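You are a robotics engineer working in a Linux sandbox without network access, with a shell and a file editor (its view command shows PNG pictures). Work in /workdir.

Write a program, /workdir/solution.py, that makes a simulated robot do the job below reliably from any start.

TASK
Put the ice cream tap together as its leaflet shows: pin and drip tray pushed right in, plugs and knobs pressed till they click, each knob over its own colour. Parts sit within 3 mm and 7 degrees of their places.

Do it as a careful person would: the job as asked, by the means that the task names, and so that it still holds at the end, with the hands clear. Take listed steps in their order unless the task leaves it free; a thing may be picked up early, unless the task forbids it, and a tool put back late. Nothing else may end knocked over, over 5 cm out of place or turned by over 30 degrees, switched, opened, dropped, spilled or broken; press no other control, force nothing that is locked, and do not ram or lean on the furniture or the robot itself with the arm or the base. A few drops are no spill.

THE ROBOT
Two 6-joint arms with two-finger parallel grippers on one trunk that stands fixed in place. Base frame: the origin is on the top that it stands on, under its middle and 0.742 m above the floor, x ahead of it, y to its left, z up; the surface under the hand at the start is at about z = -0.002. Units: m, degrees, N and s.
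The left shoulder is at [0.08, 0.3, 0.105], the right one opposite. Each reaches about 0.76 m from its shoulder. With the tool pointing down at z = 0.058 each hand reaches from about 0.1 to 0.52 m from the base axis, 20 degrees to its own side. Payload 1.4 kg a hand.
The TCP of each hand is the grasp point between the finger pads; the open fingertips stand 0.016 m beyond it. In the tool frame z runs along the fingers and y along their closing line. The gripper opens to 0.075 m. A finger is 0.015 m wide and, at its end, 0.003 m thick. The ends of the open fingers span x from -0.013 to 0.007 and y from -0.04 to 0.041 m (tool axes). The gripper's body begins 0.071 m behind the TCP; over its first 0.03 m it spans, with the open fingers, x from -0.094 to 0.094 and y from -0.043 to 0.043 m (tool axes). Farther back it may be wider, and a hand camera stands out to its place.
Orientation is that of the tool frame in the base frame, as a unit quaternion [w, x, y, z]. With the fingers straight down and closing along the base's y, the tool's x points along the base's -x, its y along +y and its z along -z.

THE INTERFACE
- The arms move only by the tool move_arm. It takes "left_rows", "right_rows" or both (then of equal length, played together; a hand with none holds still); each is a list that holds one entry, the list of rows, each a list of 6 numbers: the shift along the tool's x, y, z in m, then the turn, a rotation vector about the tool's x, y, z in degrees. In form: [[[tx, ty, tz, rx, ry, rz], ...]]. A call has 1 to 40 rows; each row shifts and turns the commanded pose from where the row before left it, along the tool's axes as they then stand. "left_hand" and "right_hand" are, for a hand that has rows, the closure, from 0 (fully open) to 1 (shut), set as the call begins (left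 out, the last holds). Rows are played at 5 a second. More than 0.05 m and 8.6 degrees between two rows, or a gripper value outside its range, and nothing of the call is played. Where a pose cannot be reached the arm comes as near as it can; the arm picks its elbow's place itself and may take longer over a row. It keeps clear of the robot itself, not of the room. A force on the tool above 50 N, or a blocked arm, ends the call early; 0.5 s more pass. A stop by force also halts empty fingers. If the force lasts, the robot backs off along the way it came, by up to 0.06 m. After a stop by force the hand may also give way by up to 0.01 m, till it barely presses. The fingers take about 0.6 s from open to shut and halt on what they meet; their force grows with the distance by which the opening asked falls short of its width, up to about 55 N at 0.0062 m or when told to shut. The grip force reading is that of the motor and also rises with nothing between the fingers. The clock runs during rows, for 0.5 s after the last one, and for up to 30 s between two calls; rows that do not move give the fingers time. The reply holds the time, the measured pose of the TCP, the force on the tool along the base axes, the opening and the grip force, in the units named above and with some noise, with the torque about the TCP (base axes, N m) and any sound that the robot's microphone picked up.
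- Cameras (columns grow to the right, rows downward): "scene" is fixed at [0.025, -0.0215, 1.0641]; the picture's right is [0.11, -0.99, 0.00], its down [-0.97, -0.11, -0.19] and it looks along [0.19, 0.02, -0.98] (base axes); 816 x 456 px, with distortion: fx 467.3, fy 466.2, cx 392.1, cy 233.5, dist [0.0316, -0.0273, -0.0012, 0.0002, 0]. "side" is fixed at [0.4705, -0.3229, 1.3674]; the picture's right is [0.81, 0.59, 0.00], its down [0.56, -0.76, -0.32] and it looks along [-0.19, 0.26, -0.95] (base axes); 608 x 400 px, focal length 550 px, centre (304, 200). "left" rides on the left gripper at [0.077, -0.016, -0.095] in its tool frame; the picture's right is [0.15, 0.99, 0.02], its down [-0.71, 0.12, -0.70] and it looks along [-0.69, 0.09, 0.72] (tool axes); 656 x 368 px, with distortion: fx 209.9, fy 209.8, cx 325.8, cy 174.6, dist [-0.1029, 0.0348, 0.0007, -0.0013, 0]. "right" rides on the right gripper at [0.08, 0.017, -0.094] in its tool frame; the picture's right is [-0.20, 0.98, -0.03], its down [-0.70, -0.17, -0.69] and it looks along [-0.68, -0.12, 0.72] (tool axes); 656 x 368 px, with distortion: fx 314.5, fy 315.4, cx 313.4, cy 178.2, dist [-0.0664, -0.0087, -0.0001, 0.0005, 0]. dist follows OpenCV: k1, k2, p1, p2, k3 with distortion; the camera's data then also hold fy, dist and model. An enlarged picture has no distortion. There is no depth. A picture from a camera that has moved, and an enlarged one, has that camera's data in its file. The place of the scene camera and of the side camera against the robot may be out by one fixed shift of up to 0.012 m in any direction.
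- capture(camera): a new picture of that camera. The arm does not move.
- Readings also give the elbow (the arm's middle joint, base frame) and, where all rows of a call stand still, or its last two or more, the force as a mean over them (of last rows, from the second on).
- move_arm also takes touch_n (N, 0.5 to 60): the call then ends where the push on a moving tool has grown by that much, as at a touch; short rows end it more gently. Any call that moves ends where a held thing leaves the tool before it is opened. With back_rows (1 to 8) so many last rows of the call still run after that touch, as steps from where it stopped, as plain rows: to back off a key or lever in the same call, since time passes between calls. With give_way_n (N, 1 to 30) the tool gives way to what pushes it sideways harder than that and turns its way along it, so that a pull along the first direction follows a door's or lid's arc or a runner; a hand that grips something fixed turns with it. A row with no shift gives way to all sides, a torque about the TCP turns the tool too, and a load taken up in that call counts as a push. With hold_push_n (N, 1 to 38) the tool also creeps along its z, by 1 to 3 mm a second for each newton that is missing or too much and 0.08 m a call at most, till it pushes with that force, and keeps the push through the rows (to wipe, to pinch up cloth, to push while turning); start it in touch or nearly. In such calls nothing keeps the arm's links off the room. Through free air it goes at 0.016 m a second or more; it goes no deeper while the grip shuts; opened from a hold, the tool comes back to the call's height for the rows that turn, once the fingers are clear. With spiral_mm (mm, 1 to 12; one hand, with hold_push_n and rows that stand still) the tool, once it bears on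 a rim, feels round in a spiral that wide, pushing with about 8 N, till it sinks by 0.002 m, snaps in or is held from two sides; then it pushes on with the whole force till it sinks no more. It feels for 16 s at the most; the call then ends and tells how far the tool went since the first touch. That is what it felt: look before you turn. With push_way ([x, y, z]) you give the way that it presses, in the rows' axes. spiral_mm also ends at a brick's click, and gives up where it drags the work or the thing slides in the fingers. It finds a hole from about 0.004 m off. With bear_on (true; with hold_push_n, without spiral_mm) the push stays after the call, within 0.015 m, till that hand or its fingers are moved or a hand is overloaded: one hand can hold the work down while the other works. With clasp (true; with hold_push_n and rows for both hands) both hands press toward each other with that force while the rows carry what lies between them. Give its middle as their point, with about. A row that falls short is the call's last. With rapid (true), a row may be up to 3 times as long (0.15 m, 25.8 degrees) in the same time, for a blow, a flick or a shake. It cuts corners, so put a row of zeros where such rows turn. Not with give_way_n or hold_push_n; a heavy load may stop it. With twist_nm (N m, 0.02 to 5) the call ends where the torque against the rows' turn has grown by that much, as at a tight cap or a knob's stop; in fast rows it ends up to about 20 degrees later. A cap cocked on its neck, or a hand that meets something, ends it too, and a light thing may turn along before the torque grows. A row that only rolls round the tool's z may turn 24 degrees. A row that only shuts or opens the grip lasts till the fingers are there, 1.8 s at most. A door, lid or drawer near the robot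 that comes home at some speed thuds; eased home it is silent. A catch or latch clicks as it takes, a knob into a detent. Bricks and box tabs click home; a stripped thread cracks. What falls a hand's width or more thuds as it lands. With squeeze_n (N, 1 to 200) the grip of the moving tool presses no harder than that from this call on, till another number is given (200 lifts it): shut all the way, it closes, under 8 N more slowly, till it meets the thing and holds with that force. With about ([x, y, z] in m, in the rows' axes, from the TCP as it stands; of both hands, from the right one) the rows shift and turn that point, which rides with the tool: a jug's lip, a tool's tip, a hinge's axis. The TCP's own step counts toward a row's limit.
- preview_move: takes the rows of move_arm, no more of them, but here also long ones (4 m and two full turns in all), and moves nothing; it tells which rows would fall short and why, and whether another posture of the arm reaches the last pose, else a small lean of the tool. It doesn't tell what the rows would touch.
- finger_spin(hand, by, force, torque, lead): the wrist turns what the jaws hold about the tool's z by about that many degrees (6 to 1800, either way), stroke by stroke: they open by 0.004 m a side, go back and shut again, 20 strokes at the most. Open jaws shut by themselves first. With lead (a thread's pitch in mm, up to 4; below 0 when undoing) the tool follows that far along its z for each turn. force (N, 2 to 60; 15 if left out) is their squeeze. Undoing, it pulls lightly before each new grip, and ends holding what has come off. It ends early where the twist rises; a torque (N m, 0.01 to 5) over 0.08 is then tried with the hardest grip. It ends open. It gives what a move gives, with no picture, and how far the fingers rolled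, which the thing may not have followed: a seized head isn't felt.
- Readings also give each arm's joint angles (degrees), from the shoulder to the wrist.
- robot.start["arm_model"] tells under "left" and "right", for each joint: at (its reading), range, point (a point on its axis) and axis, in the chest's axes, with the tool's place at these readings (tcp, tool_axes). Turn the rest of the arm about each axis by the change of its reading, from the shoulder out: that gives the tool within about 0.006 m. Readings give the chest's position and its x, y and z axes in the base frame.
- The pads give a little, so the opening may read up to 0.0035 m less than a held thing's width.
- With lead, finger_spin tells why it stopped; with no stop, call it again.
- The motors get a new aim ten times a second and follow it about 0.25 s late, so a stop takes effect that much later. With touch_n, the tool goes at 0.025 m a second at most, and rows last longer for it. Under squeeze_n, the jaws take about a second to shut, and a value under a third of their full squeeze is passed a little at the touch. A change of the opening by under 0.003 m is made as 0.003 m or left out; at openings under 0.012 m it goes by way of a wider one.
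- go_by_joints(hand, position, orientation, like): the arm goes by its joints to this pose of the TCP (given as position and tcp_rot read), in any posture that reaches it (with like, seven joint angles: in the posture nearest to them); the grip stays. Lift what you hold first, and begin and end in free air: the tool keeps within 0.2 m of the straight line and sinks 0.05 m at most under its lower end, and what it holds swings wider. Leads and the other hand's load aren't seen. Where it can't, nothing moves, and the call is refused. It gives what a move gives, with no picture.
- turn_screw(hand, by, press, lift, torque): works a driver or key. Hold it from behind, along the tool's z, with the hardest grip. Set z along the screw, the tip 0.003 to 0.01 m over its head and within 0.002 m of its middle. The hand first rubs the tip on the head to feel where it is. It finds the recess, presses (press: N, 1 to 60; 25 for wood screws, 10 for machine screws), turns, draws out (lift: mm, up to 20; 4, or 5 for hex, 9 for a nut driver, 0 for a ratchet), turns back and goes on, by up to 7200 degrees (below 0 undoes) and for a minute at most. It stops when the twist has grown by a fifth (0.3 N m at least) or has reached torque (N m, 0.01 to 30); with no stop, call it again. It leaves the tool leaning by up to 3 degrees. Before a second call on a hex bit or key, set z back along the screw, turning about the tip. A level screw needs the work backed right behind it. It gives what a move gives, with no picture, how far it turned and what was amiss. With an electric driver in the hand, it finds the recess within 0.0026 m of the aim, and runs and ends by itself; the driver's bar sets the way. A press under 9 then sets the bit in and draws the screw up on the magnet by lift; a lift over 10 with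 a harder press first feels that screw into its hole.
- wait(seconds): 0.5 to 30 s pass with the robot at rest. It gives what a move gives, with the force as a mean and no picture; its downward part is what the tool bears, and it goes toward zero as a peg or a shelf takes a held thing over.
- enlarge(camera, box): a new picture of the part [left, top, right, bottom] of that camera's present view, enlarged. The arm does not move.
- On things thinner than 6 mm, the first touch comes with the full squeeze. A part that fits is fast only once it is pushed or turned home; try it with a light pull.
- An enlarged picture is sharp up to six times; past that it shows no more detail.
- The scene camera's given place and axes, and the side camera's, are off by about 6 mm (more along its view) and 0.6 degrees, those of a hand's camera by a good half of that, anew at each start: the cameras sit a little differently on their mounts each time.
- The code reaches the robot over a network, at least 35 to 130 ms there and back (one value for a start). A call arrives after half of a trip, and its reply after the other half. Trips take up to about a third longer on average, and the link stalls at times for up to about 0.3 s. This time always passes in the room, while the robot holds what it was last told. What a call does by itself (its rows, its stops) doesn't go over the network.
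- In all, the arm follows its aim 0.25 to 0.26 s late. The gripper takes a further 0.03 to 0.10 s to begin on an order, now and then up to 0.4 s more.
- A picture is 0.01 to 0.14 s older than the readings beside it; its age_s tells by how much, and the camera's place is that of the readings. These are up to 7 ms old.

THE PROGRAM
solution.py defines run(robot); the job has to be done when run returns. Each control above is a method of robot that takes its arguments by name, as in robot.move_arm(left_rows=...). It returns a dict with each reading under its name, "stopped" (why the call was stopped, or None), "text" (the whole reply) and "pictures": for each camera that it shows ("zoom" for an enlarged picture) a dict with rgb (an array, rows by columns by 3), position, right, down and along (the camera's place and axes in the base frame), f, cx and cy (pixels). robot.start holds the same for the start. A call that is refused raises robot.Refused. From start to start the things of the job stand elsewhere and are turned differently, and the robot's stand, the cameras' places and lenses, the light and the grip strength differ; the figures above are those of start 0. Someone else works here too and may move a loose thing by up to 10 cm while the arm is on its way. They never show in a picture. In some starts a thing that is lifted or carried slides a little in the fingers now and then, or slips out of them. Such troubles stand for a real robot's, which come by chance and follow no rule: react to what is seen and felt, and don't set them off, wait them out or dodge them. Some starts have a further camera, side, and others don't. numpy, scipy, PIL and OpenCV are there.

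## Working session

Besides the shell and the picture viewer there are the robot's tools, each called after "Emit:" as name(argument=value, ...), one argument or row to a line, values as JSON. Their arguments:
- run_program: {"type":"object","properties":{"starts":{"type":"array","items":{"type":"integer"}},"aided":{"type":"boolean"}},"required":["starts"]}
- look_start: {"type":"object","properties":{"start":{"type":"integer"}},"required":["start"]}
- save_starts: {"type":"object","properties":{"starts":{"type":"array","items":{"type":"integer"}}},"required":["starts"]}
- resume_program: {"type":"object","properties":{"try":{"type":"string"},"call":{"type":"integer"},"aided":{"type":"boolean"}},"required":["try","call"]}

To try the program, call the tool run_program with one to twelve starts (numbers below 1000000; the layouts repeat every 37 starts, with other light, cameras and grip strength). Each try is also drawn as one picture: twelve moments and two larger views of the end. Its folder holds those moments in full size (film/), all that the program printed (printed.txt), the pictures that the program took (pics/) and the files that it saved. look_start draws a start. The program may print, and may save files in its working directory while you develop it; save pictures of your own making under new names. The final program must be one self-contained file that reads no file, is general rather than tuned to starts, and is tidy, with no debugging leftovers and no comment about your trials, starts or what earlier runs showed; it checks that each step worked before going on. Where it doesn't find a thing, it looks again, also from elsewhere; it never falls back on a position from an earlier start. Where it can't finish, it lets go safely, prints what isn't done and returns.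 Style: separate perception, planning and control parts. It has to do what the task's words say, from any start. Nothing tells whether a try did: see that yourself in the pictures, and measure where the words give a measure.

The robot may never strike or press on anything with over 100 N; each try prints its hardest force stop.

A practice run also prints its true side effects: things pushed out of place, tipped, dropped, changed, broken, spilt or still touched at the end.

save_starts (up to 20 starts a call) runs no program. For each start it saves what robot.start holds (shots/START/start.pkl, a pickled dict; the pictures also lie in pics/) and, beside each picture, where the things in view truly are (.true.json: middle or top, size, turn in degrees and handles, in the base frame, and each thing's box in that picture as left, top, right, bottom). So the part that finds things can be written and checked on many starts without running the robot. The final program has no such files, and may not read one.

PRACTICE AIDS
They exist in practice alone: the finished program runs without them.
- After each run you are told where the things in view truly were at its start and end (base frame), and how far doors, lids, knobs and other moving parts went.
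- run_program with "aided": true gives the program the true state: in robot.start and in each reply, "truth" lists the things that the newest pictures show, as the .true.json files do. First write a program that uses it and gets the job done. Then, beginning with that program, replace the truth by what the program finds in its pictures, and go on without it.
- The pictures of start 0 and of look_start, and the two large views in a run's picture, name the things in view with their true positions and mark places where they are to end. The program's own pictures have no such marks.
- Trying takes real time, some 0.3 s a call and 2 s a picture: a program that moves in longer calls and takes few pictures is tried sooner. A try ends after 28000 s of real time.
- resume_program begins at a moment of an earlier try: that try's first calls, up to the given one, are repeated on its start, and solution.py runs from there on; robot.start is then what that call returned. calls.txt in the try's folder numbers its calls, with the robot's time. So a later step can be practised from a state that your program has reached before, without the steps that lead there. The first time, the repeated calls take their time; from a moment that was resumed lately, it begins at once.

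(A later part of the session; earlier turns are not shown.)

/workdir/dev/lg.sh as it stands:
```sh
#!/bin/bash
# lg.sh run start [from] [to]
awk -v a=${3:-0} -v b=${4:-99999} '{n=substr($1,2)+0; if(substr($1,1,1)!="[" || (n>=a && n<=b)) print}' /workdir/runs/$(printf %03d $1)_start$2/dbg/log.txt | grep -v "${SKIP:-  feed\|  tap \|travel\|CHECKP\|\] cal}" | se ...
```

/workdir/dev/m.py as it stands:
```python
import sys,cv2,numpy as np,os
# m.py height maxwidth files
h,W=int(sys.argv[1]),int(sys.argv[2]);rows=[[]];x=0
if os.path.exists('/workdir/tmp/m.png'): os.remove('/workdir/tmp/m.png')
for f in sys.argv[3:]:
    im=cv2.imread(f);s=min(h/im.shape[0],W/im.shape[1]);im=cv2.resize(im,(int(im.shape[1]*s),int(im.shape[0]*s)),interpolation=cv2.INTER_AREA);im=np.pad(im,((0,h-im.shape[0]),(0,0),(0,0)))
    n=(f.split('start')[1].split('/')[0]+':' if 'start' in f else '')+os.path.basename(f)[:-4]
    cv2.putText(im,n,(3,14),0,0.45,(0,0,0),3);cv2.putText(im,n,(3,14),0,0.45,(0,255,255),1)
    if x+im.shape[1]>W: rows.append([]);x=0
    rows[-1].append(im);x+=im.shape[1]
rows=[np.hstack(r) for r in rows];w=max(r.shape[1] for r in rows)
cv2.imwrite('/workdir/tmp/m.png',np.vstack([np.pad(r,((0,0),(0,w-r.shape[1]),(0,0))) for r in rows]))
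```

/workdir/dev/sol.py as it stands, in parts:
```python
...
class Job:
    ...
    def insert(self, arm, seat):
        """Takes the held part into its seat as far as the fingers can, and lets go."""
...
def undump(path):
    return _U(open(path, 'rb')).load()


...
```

```bash
cd /workdir && cat src/d_fit.py
```

```text
from b_shapes import *

# ======================================================================================
# Perception: pictures, colours, and fitting shapes to the edges in pictures
# ======================================================================================

# For each colour: its hue and the leeway of that (degrees), its least and greatest strength.
TINTS = {'blue': (236, 20, 0.35, 9), 'orange': (63, 10, 0.7, 9), 'berry': (5, 14, 0.32, 1.0),
         'vanilla': (76, 12, 0.2, 0.55), 'cocoa': (40, 14, 0.22, 0.72)}


def tint_of(rgb):
    """Two numbers for a colour that do not depend on its brightness: red to green, yellow to blue."""
    logs = np.log(np.maximum(rgb, 0) + 8.0)
    return np.stack([logs[..., 0] - logs[..., 1], (logs[..., 0] + logs[..., 1]) / 2 - logs[..., 2]], -1)


def ramp(value, start, end):
    return np.clip((value - start) / (end - start), 0, 1)


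def likeness(rgb, colour):
    """From 0 to 1: how much these colours look like the named one."""
    hue, leeway, least, most = TINTS[colour]
    tint = tint_of(rgb)
    strength = np.linalg.norm(tint, axis=-1)
    off = np.abs(wrap(np.arctan2(tint[..., 1], tint[..., 0]) - hue * DEG)) / DEG
    return ramp(off, 1.8 * leeway, leeway) * ramp(strength, 0.45 * least, least) * ramp(strength, 1.25 * most, most)


def sample(image, pixels):
    flat = np.asarray(pixels, np.float32).reshape(-1, 2)
    padded = np.resize(flat, (math.ceil(max(len(flat), 1) / 512), 512, 2))
    values = cv2.remap(image, padded, None, cv2.INTER_LINEAR, borderMode=cv2.BORDER_REPLICATE)
    return values.reshape((-1,) + image.shape[2:])[:len(flat)].reshape(np.shape(pixels)[:-1] + image.shape[2:])


class Node:
    """Something rigid whose pose is sought. The columns of `spread` are the twists, along its own
    axes, by which the pose may be off (one standard deviation each)."""

    def __init__(self, frame, spread=None, shapes=(), scale=1.0, scale_spread=0.0, parent=None, traced=True):
        self.start, self.start_scale = frame, scale
        self.shapes, self.parent, self.traced = shapes, parent, traced
        spread = np.zeros((6, 0)) if spread is None or not len(spread) else np.asarray(spread, float)
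        spread = np.diag(spread)[:, spread > 0] if spread.ndim == 1 else spread
        self.spread = np.vstack([spread, np.zeros(spread.shape[1])])
        if scale_spread:
            self.spread = np.column_stack([self.spread, np.eye(7)[6] * scale_spread])
        self.state = np.zeros(self.spread.shape[1])
        self.covariance = self.spread @ self.spread.T
        self.support, self.points, self.shaded = 0.0, 0, False

    @property
    def local(self):
        return self.start @ small_motion(self.spread @ self.state)

    @property
    def frame(self):
        return self.local if self.parent is None else self.parent.frame @ self.local

    @property
    def scale(self):
        return self.start_scale * (1 + self.spread[6] @ self.state)

    def lineage(self):
        return [self] + (self.parent.lineage() if self.parent else [])

    def pull(self, points, gradients, own):
        """How readings with these gradients at these points change with the state."""
        frame = self.frame
        offsets, gradients = (points - frame[:3, 3]) @ frame[:3, :3], gradients @ frame[:3, :3]
        growth = (offsets * gradients).sum(1, keepdims=True) * own
        return np.hstack([gradients, np.cross(offsets, gradients), growth]) @ self.spread


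class View:
    """A picture without distortion, with the colour cast taken out."""

    def __init__(self, picture, white, camera):
        self.rgb = np.asarray(picture['rgb'], np.float32) / np.asarray(white, np.float32)
        self.focal, self.centre = float(picture['f']), np.array([picture['cx'], picture['cy']]) - 0.5
        self.size = np.array(self.rgb.shape[1::-1])
        self.camera, self.gripper = camera, []

    def project(self, points):
        local = apply(inverse(self.camera.frame), points)
        return local[..., :2] / np.maximum(local[..., 2:], 1e-3) * self.focal + self.centre

    def rays(self, pixels):
        flat = (np.asarray(pixels, float) - self.centre) / self.focal
        return unit(np.concatenate([flat, np.ones(flat.shape[:-1] + (1,))], -1)) @ self.camera.frame[:3, :3].T

    def on_level(self, pixels, height):
        eye, rays = self.camera.frame[:3, 3], self.rays(pixels)
        return eye + rays * (height - eye[2]) / np.minimum(rays[..., 2:], -1e-3)

    def shows(self, pixels, border=3):
        return ((pixels > border) & (pixels < self.size - 1 - border)).all(-1)


@functools.lru_cache(maxsize=64)
def ball_around(shapes):
    points = skin_of(shapes)
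    centre = (points.min(0) + points.max(0)) / 2
    return centre, np.linalg.norm(points - centre, axis=1).max() + 4


def first_hit(nodes, eye, rays):
    """The multiple of each ray at which it first meets a shape."""
    nearest = np.full(len(rays), np.inf)
    for node in nodes:
        back, size = inverse(node.frame), node.scale * MM
        own_eye, own_rays = apply(back, eye) / size, rays @ back[:3, :3].T / size
        centre, radius = ball_around(tuple(node.shapes))
        near = np.flatnonzero((np.cross(unit(own_rays), centre - own_eye) ** 2).sum(1) < radius ** 2)
        if len(near):
            own_rays = own_rays[near]
            nearest[near] = np.min([nearest[near]] + [s.entry(own_eye, own_rays) for s in node.shapes if s.solid], 0)
    return nearest


class Trace:
    """The edges of one node as one view should show them, and the steps of colour found near them."""

    def __init__(self, view, node, nodes, reach, spacing=7):
        self.view, self.node = view, node
        frame, size, eye = node.frame, node.scale * MM, view.camera.frame[:3, 3]
        own_eye = apply(inverse(frame), eye) / size
        self.step = float(np.clip(spacing * norm(own_eye) / view.focal, 1.0, 4.0))
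        self.own_eye = own_eye
        self.solid = np.array([isinstance(shape, (Round, Prism)) and shape.colour is not None for shape in node.shapes])
        found = [shape.edges(own_eye, self.step) for shape in node.shapes]
        owner = np.concatenate([np.full(len(edges[0]), i) for i, edges in enumerate(found)])
        points, along, out, code = (np.concatenate(column) for column in zip(*found))
        world = apply(frame, points * size)
        keep = np.flatnonzero((code != HIDDEN) & view.shows(view.project(world), 4))
        rays = world[keep] - eye
        sunk = np.array([6.0 if isinstance(shape, Mouth) else 1.0 for shape in node.shapes])[owner[keep]]
        keep = keep[first_hit(nodes + view.gripper, eye, rays) > 1 - sunk * MM / np.linalg.norm(rays, axis=1)]
        self.index, self.points, self.owner, self.code = keep, points[keep], owner[keep], code[keep]
        world = world[keep]
        self.pixels = view.project(world)
        self.tangent = unit(view.project(world + 1e-4 * along[keep] @ frame[:3, :3].T) - self.pixels)
        normal = self.tangent[:, ::-1] * [1, -1]
        outward = view.project(world + 1e-4 * out[keep] @ frame[:3, :3].T) - self.pixels
        self.normal = normal * np.where((normal * outward).sum(1) < 0, -1, 1)[:, None]
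        beside = first_hit([node], eye, view.rays(self.pixels + 2.5 * self.normal))
        self.code = np.where(np.isfinite(beside) & self.solid[self.owner], CREASE, self.code)
        self.per_metre = view.focal / np.maximum((world - eye) @ view.camera.frame[:3, 2], 0.02)
        self.fit = np.zeros(len(keep))
        if len(keep) and reach:
            self.search(int(np.clip(reach * np.median(self.per_metre), 4, 70)))

    def search(self, reach, kept=4):
        steps = np.arange(-reach - 4, reach + 5)
        line = self.pixels[:, None] + steps[:, None] * self.normal[:, None]
        colours = np.mean([sample(self.view.rgb, line + k * self.tangent[:, None]) for k in (-2, -1, 0, 1, 2)], 0)
        shade = colours[:, 4:-4].mean(2) + 30
        slope = np.linalg.norm(colours[:, 2:] - colours[:, :-2], axis=2)[:, 2:-2]
        before, middle, after = slope[:, :-2], slope[:, 1:-1], slope[:, 2:]
        inside = (colours[:, :-8] + colours[:, 1:-7] + colours[:, 2:-6]) / 3
        outside = (colours[:, 8:] + colours[:, 7:-1] + colours[:, 6:-2]) / 3
        contrast = middle / shade
        merit = ((middle >= before) & (middle > after)) * ramp(contrast, 0.02, 0.05) * contrast / (contrast + 0.06)
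        merit *= self.view.shows(line[:, 4:-4], 2)
        for i in np.unique(self.owner):
            rows = (self.owner == i) & (self.code == OUTLINE)
            merit[rows] *= self.plausible(self.node.shapes[i].colour, inside[rows], outside[rows])
        offset = steps[4:-4] + np.clip(0.5 * (after - before) / (2 * middle - before - after + 1e-6), -0.5, 0.5)
        best = np.argsort(-merit * np.exp(-0.5 * (offset / reach) ** 2), axis=1)[:, :kept]
        self.offsets, self.merits = np.take_along_axis(offset, best, 1), np.take_along_axis(merit, best, 1)

    def plausible(self, colour, inside, outside):
        if colour in TINTS:
            in_shade = 0.6 * self.node.shaded * ramp(inside.mean(-1) / (outside.mean(-1) + 5), 0.45, 0.25)
            return np.maximum(ramp(likeness(inside, colour) - 0.8 * likeness(outside, colour), 0.1, 0.6), in_shade)
        if colour == 'black':
            return ramp((inside.mean(-1) + 5) / (outside.mean(-1) + 5) - 0.15 * self.node.shaded, 0.9, 0.55)
        if colour == 'shade':
            return 1.0 * (inside.mean(-1) < outside.mean(-1))
        return 1.0

    def measure(self, width):
        """Points, gradients, misses in pixels and weights, with steps trusted within `width` (m)."""
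        camera = self.view.camera.frame
        world = apply(self.node.frame, self.points * self.node.scale * MM)
        pixels = self.view.project(world)
        misses = self.offsets - ((pixels - self.pixels) * self.normal).sum(1, keepdims=True)
        width = np.maximum(width * self.per_metre, 0.8)
        trust = self.merits / (1 + (misses / width[:, None]) ** 2 / 2) ** 2
        best = trust.argmax(1)[:, None]
        miss, self.fit = np.take_along_axis(misses, best, 1)[:, 0], np.take_along_axis(trust, best, 1)[:, 0]
        depthwise = -((pixels - self.view.centre) * self.normal).sum(1) / self.view.focal
        gradients = np.column_stack([self.normal, depthwise]) @ camera[:3, :3].T * self.per_metre[:, None]
        return world, gradients, miss, self.fit * np.where(self.code == CREASE, 0.25, 1) / (2.5 * width) ** 2


def fit(views, nodes, reach, fine=0.25 * MM):
    """Moves nodes and cameras, each within its spread, till the shapes' edges lie on edges in the
    pictures. `reach` is how far off they may be at first. Sets each node's support (0 to 1)."""
    free = []
    for node in list(nodes) + [view.camera for view in views]:
        free += [n for n in node.lineage() if len(n.state) and n not in free]
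    ends = np.cumsum([0] + [len(n.state) for n in free])
    span = {node: slice(a, b) for node, a, b in zip(free, ends, ends[1:])}
    width, traces, normal = max(reach / 2, fine), [], np.eye(ends[-1])
    for _ in range(2 + max(0, round(math.log(width / fine, 2.5)))):
        traces = [Trace(view, node, nodes, 3 * width) for view in views for node in nodes if node.traced]
        traces = [trace for trace in traces if len(trace.points)]
        for share in (1.0, 1.0, 0.7, 0.5):
            normal, target = np.eye(ends[-1]), -np.concatenate([n.state for n in free] + [[]])
            for trace in traces:
                world, gradients, miss, weight = trace.measure(max(width * share, fine))
                rows = np.zeros((len(miss), ends[-1]))
                for sign, chain in ((1, trace.node.lineage()), (-1, trace.view.camera.lineage())):
                    for node in chain:
                        if node in span:
                            rows[:, span[node]] += sign * node.pull(world, gradients, node is trace.node and sign > 0)
                normal += (rows.T * weight) @ rows
                target += (rows.T * weight) @ miss
            change = np.linalg.solve(normal, target)
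            for node in free:
                node.state = node.state + change[span[node]]
        width = max(width / 2.5, fine)
    covariance = np.linalg.inv(normal)
    for node in free:
        node.covariance = node.spread @ covariance[span[node], span[node]] @ node.spread.T
    for node in nodes:
        fits = np.concatenate([t.fit[t.code == OUTLINE] for t in traces if t.node is node] + [[]])
        node.points, node.support = len(fits), float(fits.sum() / (len(fits) + 3))
    return traces


class Matcher:
    """Slides the edges of a node over a coarse copy of a picture, to find it from far off."""

    def __init__(self, view, point, radius, extent, grain):
        self.view, eye = view, view.camera.frame
        self.depth = max((point - eye[:3, 3]) @ eye[:3, 2], 0.03)
        self.step = max(grain * view.focal / self.depth, 0.7)
        self.reach = int(radius * view.focal / self.depth / self.step) + 1
        self.half = self.reach + int(min(extent * view.focal / self.depth, view.size.max()) / self.step) + 2
        self.middle = view.project(point)
        grid = np.moveaxis(np.mgrid[-self.half:self.half + 1, -self.half:self.half + 1], 0, -1)[..., ::-1]
        pixels = self.middle + self.step * grid
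        self.rgb = sample(cv2.GaussianBlur(view.rgb, (0, 0), 0.5 * self.step), pixels)
        self.inside, self.maps = view.shows(pixels, 1), {}

    def responses(self, colour):
        """For sixteen outward directions, how much each pixel looks like such an edge of this colour."""
        if colour not in self.maps:
            image = likeness(self.rgb, colour) if colour in TINTS else -np.log(self.rgb.mean(2) + 25)
            slope = -np.dstack([cv2.Sobel(image.astype(np.float32), -1, 1 - k, k) for k in (0, 1)]) / 8
            size = np.linalg.norm(slope, axis=2) + 1e-9
            signed = colour in TINTS or colour in ('black', 'shade')
            strength = self.inside * size ** 2 / (size ** 2 + (0.08 if signed else 0.025) ** 2)
            cosines = np.moveaxis(slope / size[..., None] @ ring(np.arange(16) * math.pi / 8)[:, :2].T, -1, 0)
            maps = (np.maximum(cosines, 0) if signed else cosines) ** 8 * strength
            self.maps[colour] = [cv2.GaussianBlur(cv2.dilate(m.astype(np.float32), np.ones((2, 2))), (3, 3), 0.7)
                                 for m in maps]
        return self.maps[colour]

    def best(self, traced, nodes):
        """The best score (0 to 1) of the traced nodes, and the shift that gives it."""
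        total, count = np.zeros((2 * self.reach + 1,) * 2, np.float32), 3.0
        for node in traced:
            trace = Trace(self.view, node, nodes, 0, spacing=2.5 * self.step)
            cells = np.round((trace.pixels - self.middle) / self.step + 0.5).astype(int) + self.half - self.reach
            bins = np.round(np.arctan2(trace.normal[:, 1], trace.normal[:, 0]) * 8 / math.pi).astype(int) % 16
            for (u, v), k, owner, code in zip(cells, bins, trace.owner, trace.code):
                if min(u, v) >= 0 and max(u, v) <= 2 * (self.half - self.reach):
                    colour, weight = (node.shapes[owner].colour, 1.0) if code == OUTLINE else (None, 0.5)
                    total += weight * self.responses(colour)[k][v:v + len(total), u:u + len(total)]
                    count += weight
        v, u = np.unravel_index(total.argmax(), total.shape)
        move = np.array([u - self.reach, v - self.reach, 0]) * self.step * self.depth / self.view.focal
        return float(total[v, u] / count), self.view.camera.frame[:3, :3] @ move
```

```bash
cd /workdir && mkdir -p tmp && cat > tmp/a.py <<'E'
import sys;sys.path.insert(0,'/workdir/dev')
from sol import *
import sol
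w,views=undump('runs/020_start1/dbg/0056_survey.pkl')
print(len(views),[v.arm.hand[0] for v in views])
for a in w.arms: print(a.white)
for i,v in enumerate(views):
    cv2.imwrite(f'tmp/v{i:02d}.jpg',np.clip(v.rgb[...,::-1],0,255))
E
python3 tmp/a.py; python3 dev/m.py 240 1750 tmp/v0[0-8].jpg tmp/v1[8-9].jpg tmp/v20.jpg
```

```text
24 ['l', 'l', 'l', 'l', 'l', 'l', 'l', 'l', 'l', 'r', 'r', 'r', 'r', 'r', 'r', 'r', 'r', 'r', 'l', 'l', 'l', 'r', 'r', 'r']
[0.991 1.002 1.006]
[0.943 1.002 1.054][ WARN:0@0.350] global loadsave.cpp:1063 imwrite_ Unsupported depth image for selected encoder is fallbacked to CV_8U.
```

View /workdir/tmp/m.png

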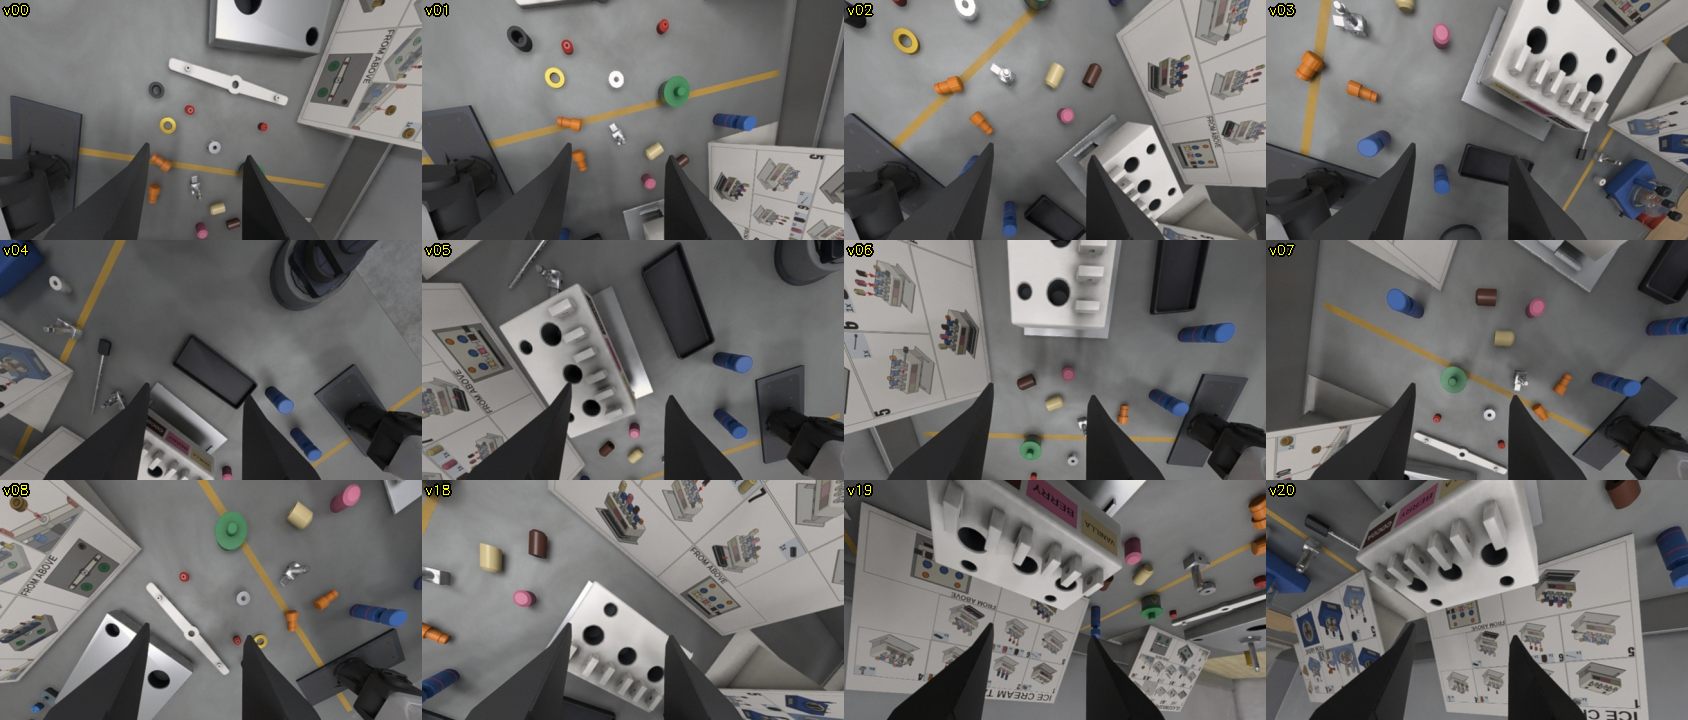

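```bash
cd /workdir && ls runs/*/dbg/*_survey.pkl | awk -F/ '{print $2}' | uniq -c | tr '\n' ';'; du -sh runs; df -h . | tail -1; for d in runs/0{14,15,16,17,18,19,20}_start*; do f=$d/dbg/log.txt; n=$(grep -m1 '\] cal' $f | cut -d' ' -f1); [ -z "$n" ] && continue; echo "$d: $(awk '/\] cal/{exit} /  tap /{printf "%s%s ", substr($4,1,1), substr($5,2)}' $f)"; done | cut -c1-220
```

```text
      1 010_start0;      1 010_start5;      1 010_start7;      3 013_start0;      3 013_start2;      3 013_start5;      1 013_start7;      2 015_start0;      3 015_start2;      1 015_start5;      3 015_start7;      3 015_start9;      1 020_start1;      4 020_start2;      3 020_start3;      4 020_start5;      7 020_start7;      2 020_start9;12G	runs
/dev/vda        252G   14G   68G  17% /
runs/015_start0: l.8 l.78 l.74 l.77 r.76 l.81 l.78 l.83 l.75 l.68 r.77 r.27 r.52 r.77 l.77 l.76 l.79 r.75 r.79 r.76 
runs/015_start2: l.73 l.66 r.76 r.73 r.8 l.83 l.73 l.72 l.66 l.69 r.73 r.76 r.76 r.73 r.77 l.69 l.71 l.69 r.77 r.8 r.8 
runs/015_start5: l.83 l.76 l.73 r.74 r.75 r.77 l.72 l.77 l.84 l.76 l.78 l.72 l.7 r.75 r.75 r.76 r.77 r.42 l.72 l.74 l.76 r.69 r.78 r.74 
runs/015_start7: r.74 l.76 l.78 r.69 r.77 l.79 l.68 l.74 l.75 r.75 r.74 r.76 r.73 r.77 r.69 l.76 l.74 l.78 r.69 r.77 r.74 
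runs/015_start9: l.77 l.54 r.75 r.79 l.61 r.79 l.76 l.69 l.4 l.67 l.44 r.81 r.75 r.77 r.79 r.79 l.65 l.65 l.61 r.66 r.75 r.79 
runs/020_start1: l.37 l.33 r.68 r.78 l.4 r.76 l.24 l.21 l.34 l.23 l.19 r.41 r.39 r.46 r.36 r.42 l.42 l.22 l.77 r.45 r.24 r.76 
runs/020_start2: l.73 l.65 r.76 r.53 r.79 l.84 l.73 l.72 l.65 l.68 r.73 r.76 r.38 r.75 r.75 l.68 l.71 l.68 r.78 r.79 r.79 
runs/020_start3: l.82 l.75 r.7 r.74 r.73 r.66 l.83 r.62 r.76 l.88 l.82 l.75 l.75 l.77 r.7 r.74 r.73 r.66 r.8 l.83 l.77 l.81 r.62 r.76 r.76 
runs/020_start5: l.84 l.76 l.73 r.74 r.32 r.76 l.73 l.78 l.84 l.76 l.78 l.73 l.7 r.74 r.76 r.76 r.76 r.72 l.73 l.76 l.78 r.69 r.77 r.75 
runs/020_start7: r.74 l.76 l.79 r.69 r.77 l.77 l.67 l.75 l.76 r.78 r.74 r.76 r.72 r.76 r.72 l.77 l.73 l.79 r.69 r.77 r.74 
runs/020_start9: l.77 l.43 l.54 r.74 r.79 l.64 r.79 l.76 l.7 l.42 l.67 l.54 r.81 r.74 r.77 r.79 r.81 l.64 l.67 l.66 r.66 r.76 r.79 
```

```bash
cd /workdir && cat dev/sv.py; cat src/c_models.py
```

```text
import sys;sys.path.insert(0,'/workdir/dev')
from shapefit import *
st,D=pickle.load(open(sys.argv[1],'rb'))
I=[i for i,d in enumerate(D) if d['tag']=='survey']
cv2.imwrite('tmp/m.png',mont([D[i]['rgb'][...,::-1] for i in I],4,420,I))
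from b_shapes import *

# ======================================================================================
# The tap, its parts and the gripper, in millimetres at their usual size.
# The tap's frame: origin on the table under the middle bore, x to the back, y to the left.
# ======================================================================================

TOP, FRONT, PLATE = 114.6, -60.0, 8.0
ROWS = (55.0, 0.0, -55.0)
PLUG_X, HINGE_X, HINGE_Z = 40.0, -33.0, 9.8
LUG_INNER, LUG_OUTER, SHOULDER = 10.75, 19.65, 54.6
HOLES = np.array([(0, y, 13.25) for y in ROWS] + [(PLUG_X, y, 8.25) for y in ROWS[::2]])
BASE = corners((-92, -99.6, 0), (61.5, 99.6, PLATE))
STAND = [Box(BASE[0], BASE[-1], None, 1.2), Box((-7.3, -81, PLATE - 0.3), (56, 81, 53), None, 0.5)]
STAND += [Box((-55.8, y - 2.3, PLATE - 0.3), (-8, y + 2.3, 17.7), None, 0.8) for y in (-84.7, 84.7)]
FLAVOURS = ('vanilla', 'berry', 'cocoa')


def label(y, colour):
    return Patch((FRONT - 0.2, y, TOP - 24.5), (0, 0, 15), (0, 25, 0), colour)


def tap_shapes(flavours=(None,) * 3):
    shapes = [Box((FRONT, -90, TOP - 62.9), (58, 90, TOP), None, 3.4, creases=False)]
    shapes += [Mouth((x, y, TOP), EZ, radius, 'black', 1.55, 1.7) for x, y, radius in HOLES]
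    for y, flavour in zip(ROWS, flavours):
        shapes.append(label(y, flavour))
        for right, left in ((y - LUG_OUTER, y - LUG_INNER), (y + LUG_INNER, y + LUG_OUTER)):
            shapes.append(Box((-46, right, TOP - 0.25), (-20, left, TOP + 20.8), None, 0.8))
            shapes.append(Mouth((HINGE_X, right, TOP + HINGE_Z), -EY, 5, None))
    return shapes


def finger_shapes(side):
    """One finger; y counts from its pad. Each cut is z, the greatest and least x, the inner and outer y."""
    cuts = [(16, 7, -5.9, 0.02, 2.74), (12, 7.1, -9.55, 0.07, 3.38), (-12.15, 7.29, -29.2, 0.74, 7.74),
            (-42, 8.27, -61.6, 3.73, 19.5)]
    faces = [[(a, side * near, z), (a, side * far, z), (b, side * far, z), (b, side * near, z)]
             for z, a, b, near, far in cuts]
    return [Prism(faces[k], faces[k + 1], 'black', (k == 0, False)) for k in range(3)]


def octagon(radius, z):
    return ring((np.arange(8) + 0.5) * math.pi / 4) * radius + EZ * z


FINGERS = {side: finger_shapes(side) for side in (-1, 1)}
PALM = [Box((-100, -72, -95), (10, 72, -42), None)]
WRIST = [Box((-85, -40, -260), (-5, 40, -95), None), Box((-5, -38, -140), (105, 38, -85), None)]


class Kind:
    """A kind of part. `middle` is the height of its bulk; `fold` is how often it looks the same in one
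    turn about its z; `rests` are the turns (degrees about x, then y) in which it can lie on the table;
    `grips` are the points at which to pinch it, and `width` is its width there."""

    def __init__(self, name, shapes, middle, fold, rests, grips, width):
        self.name, self.shapes, self.fold = name, shapes, fold
        self.grips, self.width = np.array(grips, float), width
        self.colour = next((shape.colour for shape in shapes if shape.colour not in (None, 'shade')), None)
        self.skin = skin_of(shapes)
        outlines = np.concatenate([shape.edges(900 * level(k * math.pi / 3), 4)[0] for shape in shapes for k in range(3)])
        self.cover = outlines[np.unique(np.floor(outlines / 11), axis=0, return_index=True)[1]]
        self.middle = middle * EZ
        self.radius = float(np.linalg.norm(self.skin - self.middle, axis=1).max())
        self.rests = [rot_about(1, y * DEG) @ rot_about(0, x * DEG) for x, y in rests]
        self.turns = spin(np.arange(fold) * 2 * math.pi / fold)

    def resting(self, rest, place, yaw, scale):
        """Its pose when it lies with its middle over a place on the table."""
        turn = rot_about(2, yaw) @ self.rests[rest]
        lift = -((self.skin - self.middle) @ self.rests[rest][2]).min()
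        return pose(turn, place + (EZ * lift - turn @ self.middle) * scale * MM)

    def yaws(self, rest, step):
        """The turns on the table in which it looks different."""
        upright = abs(self.rests[rest][2, 2]) > 0.9
        return spaced(0, 2 * math.pi / (self.fold if upright else 1), step)


ROUND = 24
VALVE = Kind('valve', [Round([(0, 10.9), (1.8, 12.9), (56.4, 12.9), (56.4, 5.9), (69, 5.9), (69, 12.9), (84.9, 12.9),
                              (86.2, 11.6)], 'blue')], 43, ROUND, [(0, 0), (0, 90)], [(0, 0, 76)], 26)
PLUG = Kind('plug', [Round([(0, 7), (1, 7.9), (22.3, 7.9), (22.3, 10.8), (37.5, 10.8), (38.5, 9.8)], 'orange')],
            21, ROUND, [(0, 83), (0, 0), (0, 180)], [(0, 0, 30.5)], 21.6)
KNOBS = {flavour: Kind(flavour + ' knob', [Round([(0, 12.1), (0.4, 12.5), (30, 12.5), (34, 8.5)], flavour, True),
                                           Mouth((0, 0, 0), -EZ, 5.7, None)],
                       17, ROUND, [(0, 90), (0, 0), (0, 180)], [(0, 0, 17)], 25)
         for flavour in FLAVOURS}
LEVER = Kind('lever', [Box((-12, -10, 0), (12, 10, 20), None, 1), Box((11, -5.7, 6.4), (26.5, 5.7, 13), None, 1),
                       Round([(20, 6), (SHOULDER, 6), (SHOULDER, 4.3), (62.5, 4.4), (64, 3.2)], None, True),
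                       Mouth((0, 10, 10), EY, 3.35, 'shade'), Mouth((0, -10, 10), -EY, 3.35, 'shade', 1.6, 1.6)],
             12, 1, [(0, 0), (90, 0), (-90, 0), (0, -90)], [(0, 0, 42)], 12)
PIN = Kind('pin', [Round([(0, 1.6), (6, 3), (149.5, 3)], None), Prism(octagon(9.9, 149.5), octagon(9.9, 174), 'black')],
           162, 8, [(0, 87.5)], [(0, 0, 162), (0, 0, 166)], 18.3)
TRAY = Kind('drip tray', [Box((-34, -80.3, 0), (34, 80.3, 20.5), 'black', 3.5, creases=False)],
            10, 2, [(0, 0)], [(-32.5, y, 14) for y in (0, -25, 25)], 3.2)
STOCK = {TRAY: 1, VALVE: 3, PLUG: 2, **dict.fromkeys(KNOBS.values(), 1), PIN: 1, LEVER: 3}


class Seat:
    """A part's place in the tap, and the way into it. Counted back from home, the part first meets the
    tap at `entry`, stays in by itself from `caught` on, and is let go at `release`. `lead` is its end
    that goes in first; `tail` is where it is pushed. It is carried in `lift` above what it will lie on."""

    def __init__(self, kind, place, way, entry, caught, release, lead, tail, axes=None, clicks=False, lift=0.0):
        self.kind, self.place, self.way, self.axes, self.clicks = kind, np.array(place, float), way, axes, clicks
        self.entry, self.caught, self.release, self.lift = entry, caught, release, lift
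        self.lead, self.tail = np.array(lead, float), np.array(tail, float)
        across = EX if way[1] else EY
        self.sideways = np.array([across, np.cross(way, across) * (kind.fold > 2)])
        self.part, self.done, self.clicked = None, False, False


def leaflet_steps(flavours):
    """The seats, step by step as the leaflet shows them."""
    return [[Seat(VALVE, (0, y, TOP - 52), -EZ, 52, 40, 0, (0, 0, 0), (0, 0, 86)) for y in ROWS],
            [Seat(PLUG, (PLUG_X, y, TOP - 22.3), -EZ, 22.3, 15.5, 7.5, (0, 0, 0), (0, 0, 38.5), clicks=True)
             for y in ROWS[::2]],
            [Seat(LEVER, (HINGE_X, y, TOP), EX, 25, 2.5, 0, (20, 0, 10), (-12, 0, 12), lift=0.7) for y in ROWS],
            [Seat(PIN, (HINGE_X, 73.3, TOP + HINGE_Z), EY, 149.5, 12, 7, (0, 0, 0), (0, 0, 174), rot_about(0, math.pi / 2))],
            [Seat(KNOBS[flavour], (HINGE_X, y, TOP + 56.2), -EZ, 8, 4.5, 2, (0, 0, 0), (0, 0, 34), clicks=True)
             for y, flavour in zip(ROWS, flavours)],
            [Seat(TRAY, (-43, 0, PLATE), EX, 50, 46, 42, (34, 0, 10), (-34, 0, 11), lift=2.0)]]
```

```bash
cd /workdir && for d in runs/020_start{2,3,5,7,9}; do f=$d/dbg/log.txt; echo "$d: $(awk 'c&&/  tap /{printf "%s%s ", substr($4,1,1), substr($5,3)} /\] cal/{c=1; printf " CAL "} /transfer/{printf "\n <%s> ", $4} /SETBACK/{printf " SETBACK "}' $f)"; done | cut -c1-330
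```

```text
runs/020_start2:  CAL 
 <valve> r86 l74 r85 l73 r77 l72 r76 l72 
 <valve> r77 l72 r78 l71 r77 l7 r75 l7 
 <valve> l64 r72 l64 r72 l63 r68 l63 r68 
 <plug> l5 r69 l52 r68 l52 r68 l52 r68 l42 r68 l5 r67 l51 r67 l51 r67 l54 r7 l56 r61 l6 r62 
 <plug> 
 <plug> 
 <plug> l61 r67 l59 r64 l63 r59 l61 r59 r57 l59 r58 l6 
 <lever> l58 r69 l51 r67 l5 r68 l49 r67 l56 r67 
 <lever> r54 l6 r51 l58 r51 l59  SETBACK l67 l67 l6 r75 r68 r73 r65 r67 l64 r66  CAL l65 r68 l63 r67 l59 r66 
 <lever> r72 l62 r71 l62 r72 l62 r71 l62 r7 l59 r71 l61  SETBACK l67 l65 l78 l62 l61 r69 r74 r7 r69 r84 l61 r66  CAL l62 r6 l66 r57 
 <lever> l56 r68 l57 r71 l62 r69 l56 r7 l59 r69 l55 r7 l62 r67 l58 r7 l54 r7 l57 r69 l48 r67 l68 r72 l69 r72 l61 r7 l59 r69 l63 r67  SETBACK l63 l66 l54 l61 r73 r67 r72 r62 r64 l6 r61  CAL l58 r67 l57 r68  SETBACK 
runs/020_start3:  CAL 
 <valve> l86 r78 l83 r77 l74 r76 l78 r76 
 <valve> r74 l75 r73 l73 r71 l69 r71 l7 
 <valve> r67 l76 r65 l76 r65 l72 r65 l72 
 <plug> l58 r66 l58 r65 l57 r65 l62 r63 r54 l73 r53 l73 
 <plug> 
 <plug> r61 l66 r59 l66 r59 l65 r58 l65 r58 l63 r56 l64 r57 l68 r56 l68 
 <lever> r66 l68 r63 l69 r65 l69 r59 l67 r61 l68 
 <lever> l72 r66 l72 r67 l71 r68 l68 r68 
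 <lever> 
 <lever> r65 l71 r66 l7 r66 l67 r62 l69 l7 r66 l69 r64 l7 r63 
 <pin> l71 l7 r64 l71 r61 l71 r67 l77 r64 l76 
 <cocoa>  SETBACK l72 l72 l63 r7 r63 r76 r58 r53 l59 r6  CAL 
 <cocoa> l63  SETBACK l72 l76 l73 l7 l6 r66 r63 r76 r73 r59 r59 l58 r6  CAL 
 <cocoa> r67 l67 r67 l68 r67 l68 r66 l68 r66 l66 r67 l67 
 <berry> 
 <berry> l6 r56 l61 r58 l59 r58 l6 r58 l55 r58 l61 r57 r58 l64 r6 l66 
 <vanilla> l7 r47 l69 r48 l7 r47 l69 r48 r56 l49 r54 l64 
 <drip> r72 l52 r67 l5 r71 l47 r71 l45 r7 l59 r75 l6 
runs/020_start5:  CAL 
 <valve> l78 r75 l75 r75 l76 r76 l69 r73 l69 r73 
 <valve> r75 l72 r76 l72 r73 l68 r72 l69 
 <valve> r73 l7 r72 l69 r68 l63 r69 l64 
 <plug> r65 l66 r65 l65 r61 l66 r63 l66 r63 l67 r63 l68 
 <plug> 
 <plug> l43 r58 l58 r57 l66 r59 l54 r56 l65 r6 l65 r58 
 <lever> l67 r7 l68 r67 l64 r69 l61 r68 
 <lever> l66 r63 l66 r63 l64 r63 l1 r06  SETBACK l17 l14 l13 l12 l1 r17 r13 r12 r12 l16 l59 l64 l45 l68 r45 r6 r71 r43 l64 r61  CAL l74 r66 
 <lever> l67 r65 l67 r64 l7 r68 l69 r68 
 <lever> l67 r64 l66 r64 l65 r63 l65 r67 l65 r68 l61 r54 l61 r55 l62 r56 
 <pin>  SETBACK l7 l71 l73 l62 l57 r67 r75 r71 r62 l66 r63  CAL l64 r63 l64 r63 l7 r66 
 <pin> 
 <pin> l64 l65 r62 l65 r58 l65 r61 l65 r64 l65 
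 <cocoa> 
 <cocoa> 
 <cocoa> l66 r62 l62 r62 l63 r61 l69 r62 r65 l68 r65 l68 
 <berry> l61 r61 l54 r62 l55 r62 l58 r62 l62 r61 l65 r61  SETBACK l73 l65 l72 l65 l66 r62 r7 r81 r67 r71 l62 r55  CAL l61 r66 r55 l7 r54 l71 
 <vanilla> l58 r66 l58 r66 l56 r68 l52 r65 l71 r66 l7 r66 
 <drip> l54 r52 l53 r5 l51 r52 l55 r53 l31 r59 l48 r52 
runs/020_start7:  CAL 
 <valve>  SETBACK l67 l72 l78 r76 r77 r75 r66 r75 l77 r73  CAL 
 <valve> r83 l81 r8 l82 r72 l81 r74 l82 
 <valve> r73 l8 r74 l8 r71 l78 r71 l78 
 <valve>  SETBACK l71 l72 l71 l68 r76 r72 r76 r69 r67 r65 l68 r65  CAL l67 r66 l68 r65 
 <valve> 
 <valve> 
 <valve> r68 l77 r67 l77 r67 l7 r66 l7 
 <plug> 
 <plug> l69 r6 l71 r59 l73 r58 l72 r57 r58 l58 r58 l58 
 <plug> 
 <plug> 
 <plug> r6 l63 r63 l62 r65 l62 r66 l6 r6 l63 r58 l63 r57 l63 
 <lever> r63 l58 r62 l59 r58 l58 r57 l59 
 <lever>  SETBACK l64 l63 l64 r68 r7 r58 r62 l56 r56  CAL l67 r59 
 <lever> r69 l58 r7 l57 r68 l59 r7 l57 r69 l57 r68 l59 r68 l59 r71 l58 r68 l59 r68 l58 r7 l58 r68 l6 r7 l58  SETBACK l67 l62 l67 l64 r78 r67 r73 r62 r6 r71 l56 r56  CAL l67 r58 
 <lever> r69 l62 r68 l62 r65 l64 r65 l64 
 <lever> r69 l64 r68 l66 r66 l62 r68 l65 r69 l65 r66 l63 r67 l66 r69 l65 r66 l62 r69 l65 r68 l65 r65 l62 r67 l64  SETBACK l69 l59 l66 l62 r73 r69 r68 r62 r61 r79 l55 r54  CAL l6 r62 l64 r64 
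 <lever> r7 l57 r7 l58 r69 l57 r69 l58 r7 l58 r7 l58 r7 l58 r69 l58 r68 l58 r68 l59 r7 l58 r68 l58 r7 l59  SETBACK l58 l64 l61 r7 r69 r77 r58 r58 l56 r55  CAL l61 r63 l63 r63 
 <lever> r6 l57 r57 l56 r6 l58 r59 l57 r58 l55 r55 l55 r59 l57 r57 l56 r58 l55 r61 l57 r58 l56 r55 l55 r58 l55 r6 l58 r59 l55  SETBACK 
runs/020_start9:  CAL 
 <valve> r82 l72 r83 l73 r75 l74 r76 l74 
 <valve> l67 r71 l63 r69 l66 r71 l61 r66 l66 r65 
 <valve> l66 r7 l64 r7 l6 r67 l64 r66 
 <plug> l55 r64 l6 r61 l58 r5 l58 r56 r68 l65 r68 l63 
 <plug> 
 <plug> l51 r69 l48 r67 l53 r64 l5 r66 l58 r6 l6 r62 
 <lever> r61 l62 r56 l61 r55 l6 r57 l61 r56 l61 r58 l61 r59 l62 
 <lever> r63 l6 r63 l59 r64 l6 r63 l61 
 <lever> 
 <lever> r71 l61 r7 l6 r7 l6 r69 l61 r71 l6 r69 l61 r7 l6 r68 l59 r73 l6 r71 l61 r72 l6 r69 l59 r65 l62 l6 r64 l6 r65 l59 r68 
 <pin> l59 l61 r69 l62 r6 l63 r66 l61 r58 l6 
 <cocoa>  SETBACK l7 l57 l66 l49 r63 r75 r62 l58 r61  CAL 
 <cocoa> l56 r57 l58 r64 l58 l59 r59 l61 r6 l6 
 <berry> l54 r55 l56 r54 l59 r56 l57 r55 l57 r54 l57 r55 l57 r54 l58 r55 l59 r54 l57 r54 r62 l63 r64 l64 
 <vanilla> r57 r56 l55 r56 r55 l57 r7 l55 r69 
 <drip> l56 r53 l55 r51 l56 r49 l64 r49 r61 l5 r45 l45 
```

```bash
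cd /workdir && cat src/i_control.py; SKIP=CHECKP dev/lg.sh 20 5 425 463; echo; SKIP=CHECKP dev/lg.sh 20 9 745 766
```

```text
from h_planning import *

# ======================================================================================
# Control: one arm
# ======================================================================================


class Setback(Exception):
    """A step did not work out; the bench has to be looked over before going on."""


class Driver:
    """Moves one arm. The arm trails the pose that it is told (its aim), so small moves are made by
    shifting the aim by what the readings still lack."""

    STIFFNESS = np.array([80.0, 80, 80, 10, 10, 10])
    SWIRL = np.vstack([(0.3, 0), (0.65, 0), ring(np.arange(19) * math.pi / 9)[:, :2], (0.5, 0), (0, 0)])

    def __init__(self, robot, world, arm):
        self.robot, self.world, self.arm = robot, world, arm
        self.aim, self.aim_known, self.clicks = arm.read, True, 0
        self.band = np.array([[-0.3, -0.7, -0.4, -0.6, -0.3, -0.3], [0.3, 0.4, 0.6, 0.2, 0.3, 0.3]]) * DEG

    @property
    def aimed(self):
        return self.arm.kinematics.solve(self.aim)[0]

    @property
    def lag(self):
        return self.aimed - self.arm.q

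    def send(self, poses, width=None):
        """Plays these poses as rows, and one more that stands still."""
        hand, poses = self.arm.hand, list(poses) + [poses[-1]]
        for first in range(0, len(poses), 40):
            batch = poses[first:first + 40]
            rows = [(twist_between(a, b) / [1, 1, 1, DEG, DEG, DEG]).tolist() for a, b in zip([self.aim] + batch, batch)]
            options = {hand + '_rows': [rows]}
            if width is not None and first == 0:
                options[hand + '_hand'] = float(np.clip(1 - width / WIDE_OPEN, 0, 1))
            self.aim = batch[-1]
            self.call(self.robot.move_arm, **options)

    def call(self, control, **options):
        try:
            reply = control(**options)
            self.world.note(reply)
            self.clicks += any(sound in str(reply.get('heard')) for sound in ('click', 'snap'))
            self.aim_known &= not any('out of reach' in key for key in reply)
            trouble = reply['stopped']
        except self.robot.Refused as refusal:
            trouble = str(refusal)
        if trouble:
            self.aim, self.aim_known = self.arm.read, False
            raise Setback('the %s arm was stopped: %s' % (self.arm.hand, trouble))

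    def renew_aim(self):
        """After a stop, or rows that fell short, the aim is only roughly known. In free air, this sets it afresh."""
        if not self.aim_known:
            x, y, z, w = Rotation.from_matrix(self.aim[:3, :3]).as_quat().tolist()
            self.call(self.robot.go_by_joints, hand=self.arm.hand, position=self.aim[:3, 3].tolist(), orientation=[w, x, y, z])
            self.aim_known = True
            log('renewed', (self.lag / DEG).round(2))  # DEV

    def follow(self, postures, width=None):
        """Goes through these postures, slowly at both ends."""
        kinematics = self.arm.kinematics
        postures = np.clip(postures, kinematics.low + 0.3 * DEG, kinematics.high - 0.3 * DEG)
        poses = kinematics.forward(joint_path(np.vstack([self.aimed, postures]), 0.5 * DEG))
        steps = np.array([twist_between(a, b) for a, b in zip(poses, poses[1:])])
        rows = np.cumsum(np.maximum(np.linalg.norm(steps[:, :3], axis=1) / 0.042,
                                    np.linalg.norm(steps[:, 3:], axis=1) / (7.3 * DEG)))
        marks = [0.25]
        while marks[-1] < rows[-1]:
            marks.append(marks[-1] + min(1.0, 0.25 + 0.3 * min(marks[-1], rows[-1] - marks[-1])))
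        self.send(poses[np.searchsorted(rows, marks, 'right')], width)

    def grip(self, width):
        self.send([self.aim] * 4, width)

    def nudge(self, tool, free=True):
        """Shifts the aim by what the joints lack to this pose of the tool. A joint stays put within a band
        of lags, so the lag skips most of that band where the joint is to turn back. Moves in `free` air
        tell where the band's edges lie."""
        arm, start, lag = self.arm, self.arm.q, self.lag
        goal, room = arm.joints_for(tool)
        if room < -1.5 * DEG:
            raise Setback('the %s arm cannot reach there' % arm.hand)
        low, high = self.band.mean(0) + np.outer([-1, 1], np.maximum(np.ptp(self.band, axis=0) / 2 - 0.18 * DEG, 0))
        self.follow([goal + np.select([goal > start + 0.06 * DEG, goal < start - 0.06 * DEG],
                                      [np.maximum(lag, high), np.minimum(lag, low)], lag)])
        for side, moved in enumerate((arm.q < start - 0.25 * DEG, arm.q > start + 0.25 * DEG)):
            change = 0.3 * np.clip(self.lag - self.band[side], -DEG, DEG) * (moved & free)
            self.band[side] += change
            self.band[1 - side] += 0.3 * change

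    def settle(self, tool, tolerance, point=PINCH[:3, 3], way=np.zeros(3), tries=4):
        """Nudges till a point that rides with the tool is where this pose has it. A miss along `way`
        counts little. Tells the miss."""
        for left in range(tries, -1, -1):
            miss = apply(self.arm.tool, point) - apply(tool, point)
            miss = norm(miss - 0.75 * way * (miss @ way))
            if miss < tolerance or not left:
                return miss
            self.nudge(tool)

    def glide(self, tool, step, free=True):
        """Goes straight to a pose, and corrects the way at each step."""
        start = self.arm.tool
        count = math.ceil(norm(tool[:3, 3] - start[:3, 3]) / step)
        for k in range(count):
            self.nudge(blend(start, tool, (k + 1) / count), free)

    def feed(self, tool, way, marks, most=10.0, sideways=None):
        """Goes on along a line through a pose, from mark to mark. Where the tool sticks, it feels about along
        the two directions `sideways`, if given. Where going on takes a push of more than `most`, or the tool
        stays far behind, it stops. Tells how far the tool got."""
        force, lag, reached, sway = self.arm.force, (self.aim - self.arm.read)[:3, 3], 0.0, 0.0
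        for before, mark in zip([0.0] + list(marks), marks):
            if mark < min(reached, marks[-1]):
                continue
            was, goal = reached, min(mark, reached + max(1.5 * (mark - before), 3 * MM))
            self.nudge(shift(way * goal) @ tool, False)
            stuck = (self.arm.tool - tool)[:3, 3] @ way < min(goal - 2 * MM, was + 1.3 * MM)
            sway = min(max(sway + 3 * MM, 5 * MM), 11 * MM) * stuck
            if stuck and sideways is not None:
                self.send([shift(sway * offset @ sideways) @ self.aim for offset in self.SWIRL])
            reached = (self.arm.tool - tool)[:3, 3] @ way
            push, behind = (force - self.arm.force) @ way, ((self.aim - self.arm.read)[:3, 3] - lag) @ way
            log('  feed %.1f reached %.1f push %.1f behind %.1f' % (mark / MM, reached / MM, push / 1, behind / MM), 'STIR' * bool(stuck and sideways is not None), (twist_between(shift(way * reached) @ tool, self.arm.tool) / [MM, MM, MM, DEG, DEG, DEG]).round(1))  # DEV
            if push > most or behind > 0.018:
                break
        return reached

    def bear(self, posture, force):
        """Aims beyond a posture by as much as makes the fingertips push with that force."""
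        wrench = np.append(force, np.cross(0.016 * self.arm.read[:3, 2], force))
        self.follow([posture + self.arm.kinematics.jacobian(self.arm.q).T @ wrench / self.STIFFNESS])

    def relax(self):
        """Takes the aim back to where the arm is, so that the hand presses on nothing."""
        self.follow([self.arm.q + self.band.mean(0)])

    def look(self, points=None, margin=0.0):
        """A picture of these points and a margin round them, or of the wide field ahead of the fingers."""
        lens = self.arm.lens
        size, centre = np.array(np.shape(lens['rgb'])[1::-1]), np.array([lens['cx'], lens['cy']])
        if points is None:
            half = min(size[0] / 2, 1.1 * lens['f']) * size / size[0]
            middle = centre - [0, 0.33 * lens['f']]
        else:
            local = apply(inverse(self.arm.tool @ self.arm.mount()), points)
            local = np.vstack([local + side * margin * (EX + EY) for side in (-1, 1)])
            flat = np.clip(local[:, :2] / np.maximum(local[:, 2:], 0.02), -1.2, 1.2)
            square = (flat ** 2).sum(1, keepdims=True)
            pixels = np.clip(centre + lens['f'] * flat * (1 + square * (lens['dist'][0] + square * lens['dist'][1])), 0, size)
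            half, middle = np.maximum(np.ptp(pixels, axis=0) / 2, 56), (pixels.min(0) + pixels.max(0)) / 2
        middle = np.clip(middle, half, size - half)
        picture = self.robot.enlarge(camera=self.arm.hand, box=[int(v) for v in (*(middle - half), *(middle + half))])
        return HandView(self.arm, picture['pictures']['zoom'], self.world.other(self.arm))
[426 644s] feed 12.0 reached 12.4 push 3.0 behind 5.1 [0.5 0.3 -0.2 0. 0.3 -0. ]
[427 646s] feed 24.0 reached 24.3 push 4.2 behind 5.2 [0.2 0.1 -0.1 0. 0.3 -0.1]
[428 647s] feed 34.0 reached 34.7 push 2.2 behind 5.4 [0.3 -0.2 -0.1 0.1 0.1 -0.2]
[429 648s] feed 40.0 reached 40.1 push 3.7 behind 5.6 [-0.3 0.7 0.1 -0.1 -0.1 -0. ]
[430 650s] picked lever miss 0.8 width 10.3
[433 652s] held 0.64 127 [-0. -0.3 0.2 -0.4 0.2 -1. ]
[436 659s] travel left [5, 2, 2] [-54. 24. -22. 64. 18. -33.] lack [0.1 -0.8 0.1 -0. 0. 0.2]
[437 663s] travel right [0, 1, 0] [23. -36. 26. 64. 17. -104.] lack [0.2 -0.1 0.1 -0. 0.2 -0.5]
[439 663s] tap left 0.66 431 [0.1 0.1 0.9 -0.3 0.1 -0.1]
[439 663s] tap right 0.63 346 [-0.6 -0.3 0.3 -0.1 0.1 -0. ]
[439 663s] held 0.61 142 [0.3 -0.2 -0.4 -0.3 -0.1 0.1]
[439 663s] offset [42.146 1.293 0.873]
[445 669s] settled 2.4
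[447 669s] tap left 0.66 434 [1.2 0.6 2. -0.5 0.2 0. ]
[447 669s] tap right 0.63 345 [-0.1 0. 0.2 0. 0. -0. ]
[447 669s] held 0.64 142 [0.4 -0.4 -0.2 -0.1 0.3 -0.2]
[447 669s] offset [38.748 2.078 1.81 ]
[453 676s] settled 2.3
[455 676s] tap left 0.64 445 [4.4 1.5 3. -0.3 -0.4 0.4]
[455 676s] tap right 0.63 342 [0.8 2.1 2.2 0.4 -0.4 0.3]
[455 676s] held 0.62 141 [0.1 -0.2 -0.1 -0.3 0.2 -0.2]
[455 676s] offset [39.078 1.944 1.502]
[459 682s] settled 0.5
[461 682s] tap left 0.1 433 [-1. -0.7 0.3 -0.1 0.2 -0. ]
[461 682s] tap right 0.06 344 [0.3 -0.3 0.6 -0.1 -0. -0. ]
[462 683s] SETBACK the tap is not where it was

[749 1082s] tap right 0.58 221 [0.5 0.4 0.6 -0. -0. -0.2]
[749 1082s] tap left 0.6 405 [0.3 0.6 0.1 0.1 -0. -0.1]
[749 1082s] seated 0.47 64 [-0.372 0.071 0.252]
[749 1082s] transfer cocoa knob [-33. -55. 170.8] left 1.3 lean 90 None
[751 1088s] travel left [0, 4, 2] [-10. 25. -0. 68. 0. -59.] lack [-0.1 0.3 -0.3 0.2 0. 0. ]
[752 1088s] recognise cocoa knob 0.72 0 [0.396 0.192 0.009] (0.72, ([-0.2, 2.4, 0.4, -0.2, 0. , -0. ]))
[754 1090s] feed 12.0 reached 10.2 push 0.1 behind 7.1 [0.3 0.2 0. 0.2 -0.2 -0.1]
[755 1092s] feed 24.0 reached 24.5 push 0.3 behind 6.6 [0.1 -0.1 0. -0.4 0.2 -0.1]
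[756 1093s] feed 34.0 reached 34.5 push 1.6 behind 6.0 [0.2 0.8 0. -0. -0. -0.1]
[757 1094s] feed 40.0 reached 39.5 push 0.5 behind 6.4 [0.3 0.3 0. 0.1 -0.1 -0.1]
[758 1096s] picked cocoa knob miss 0.7 width 24.1
[761 1098s] held 0.69 157 [0.1 0.1 -0.2 -0. 0.5 0.1]
[764 1106s] travel left [5, 2, 1] [-64. 7. 35. -39. 51. -1.] lack [0. 1.2 -0.1 0. 0.1 0.1]
[765 1106s] SETBACK the tap is not where it was
```

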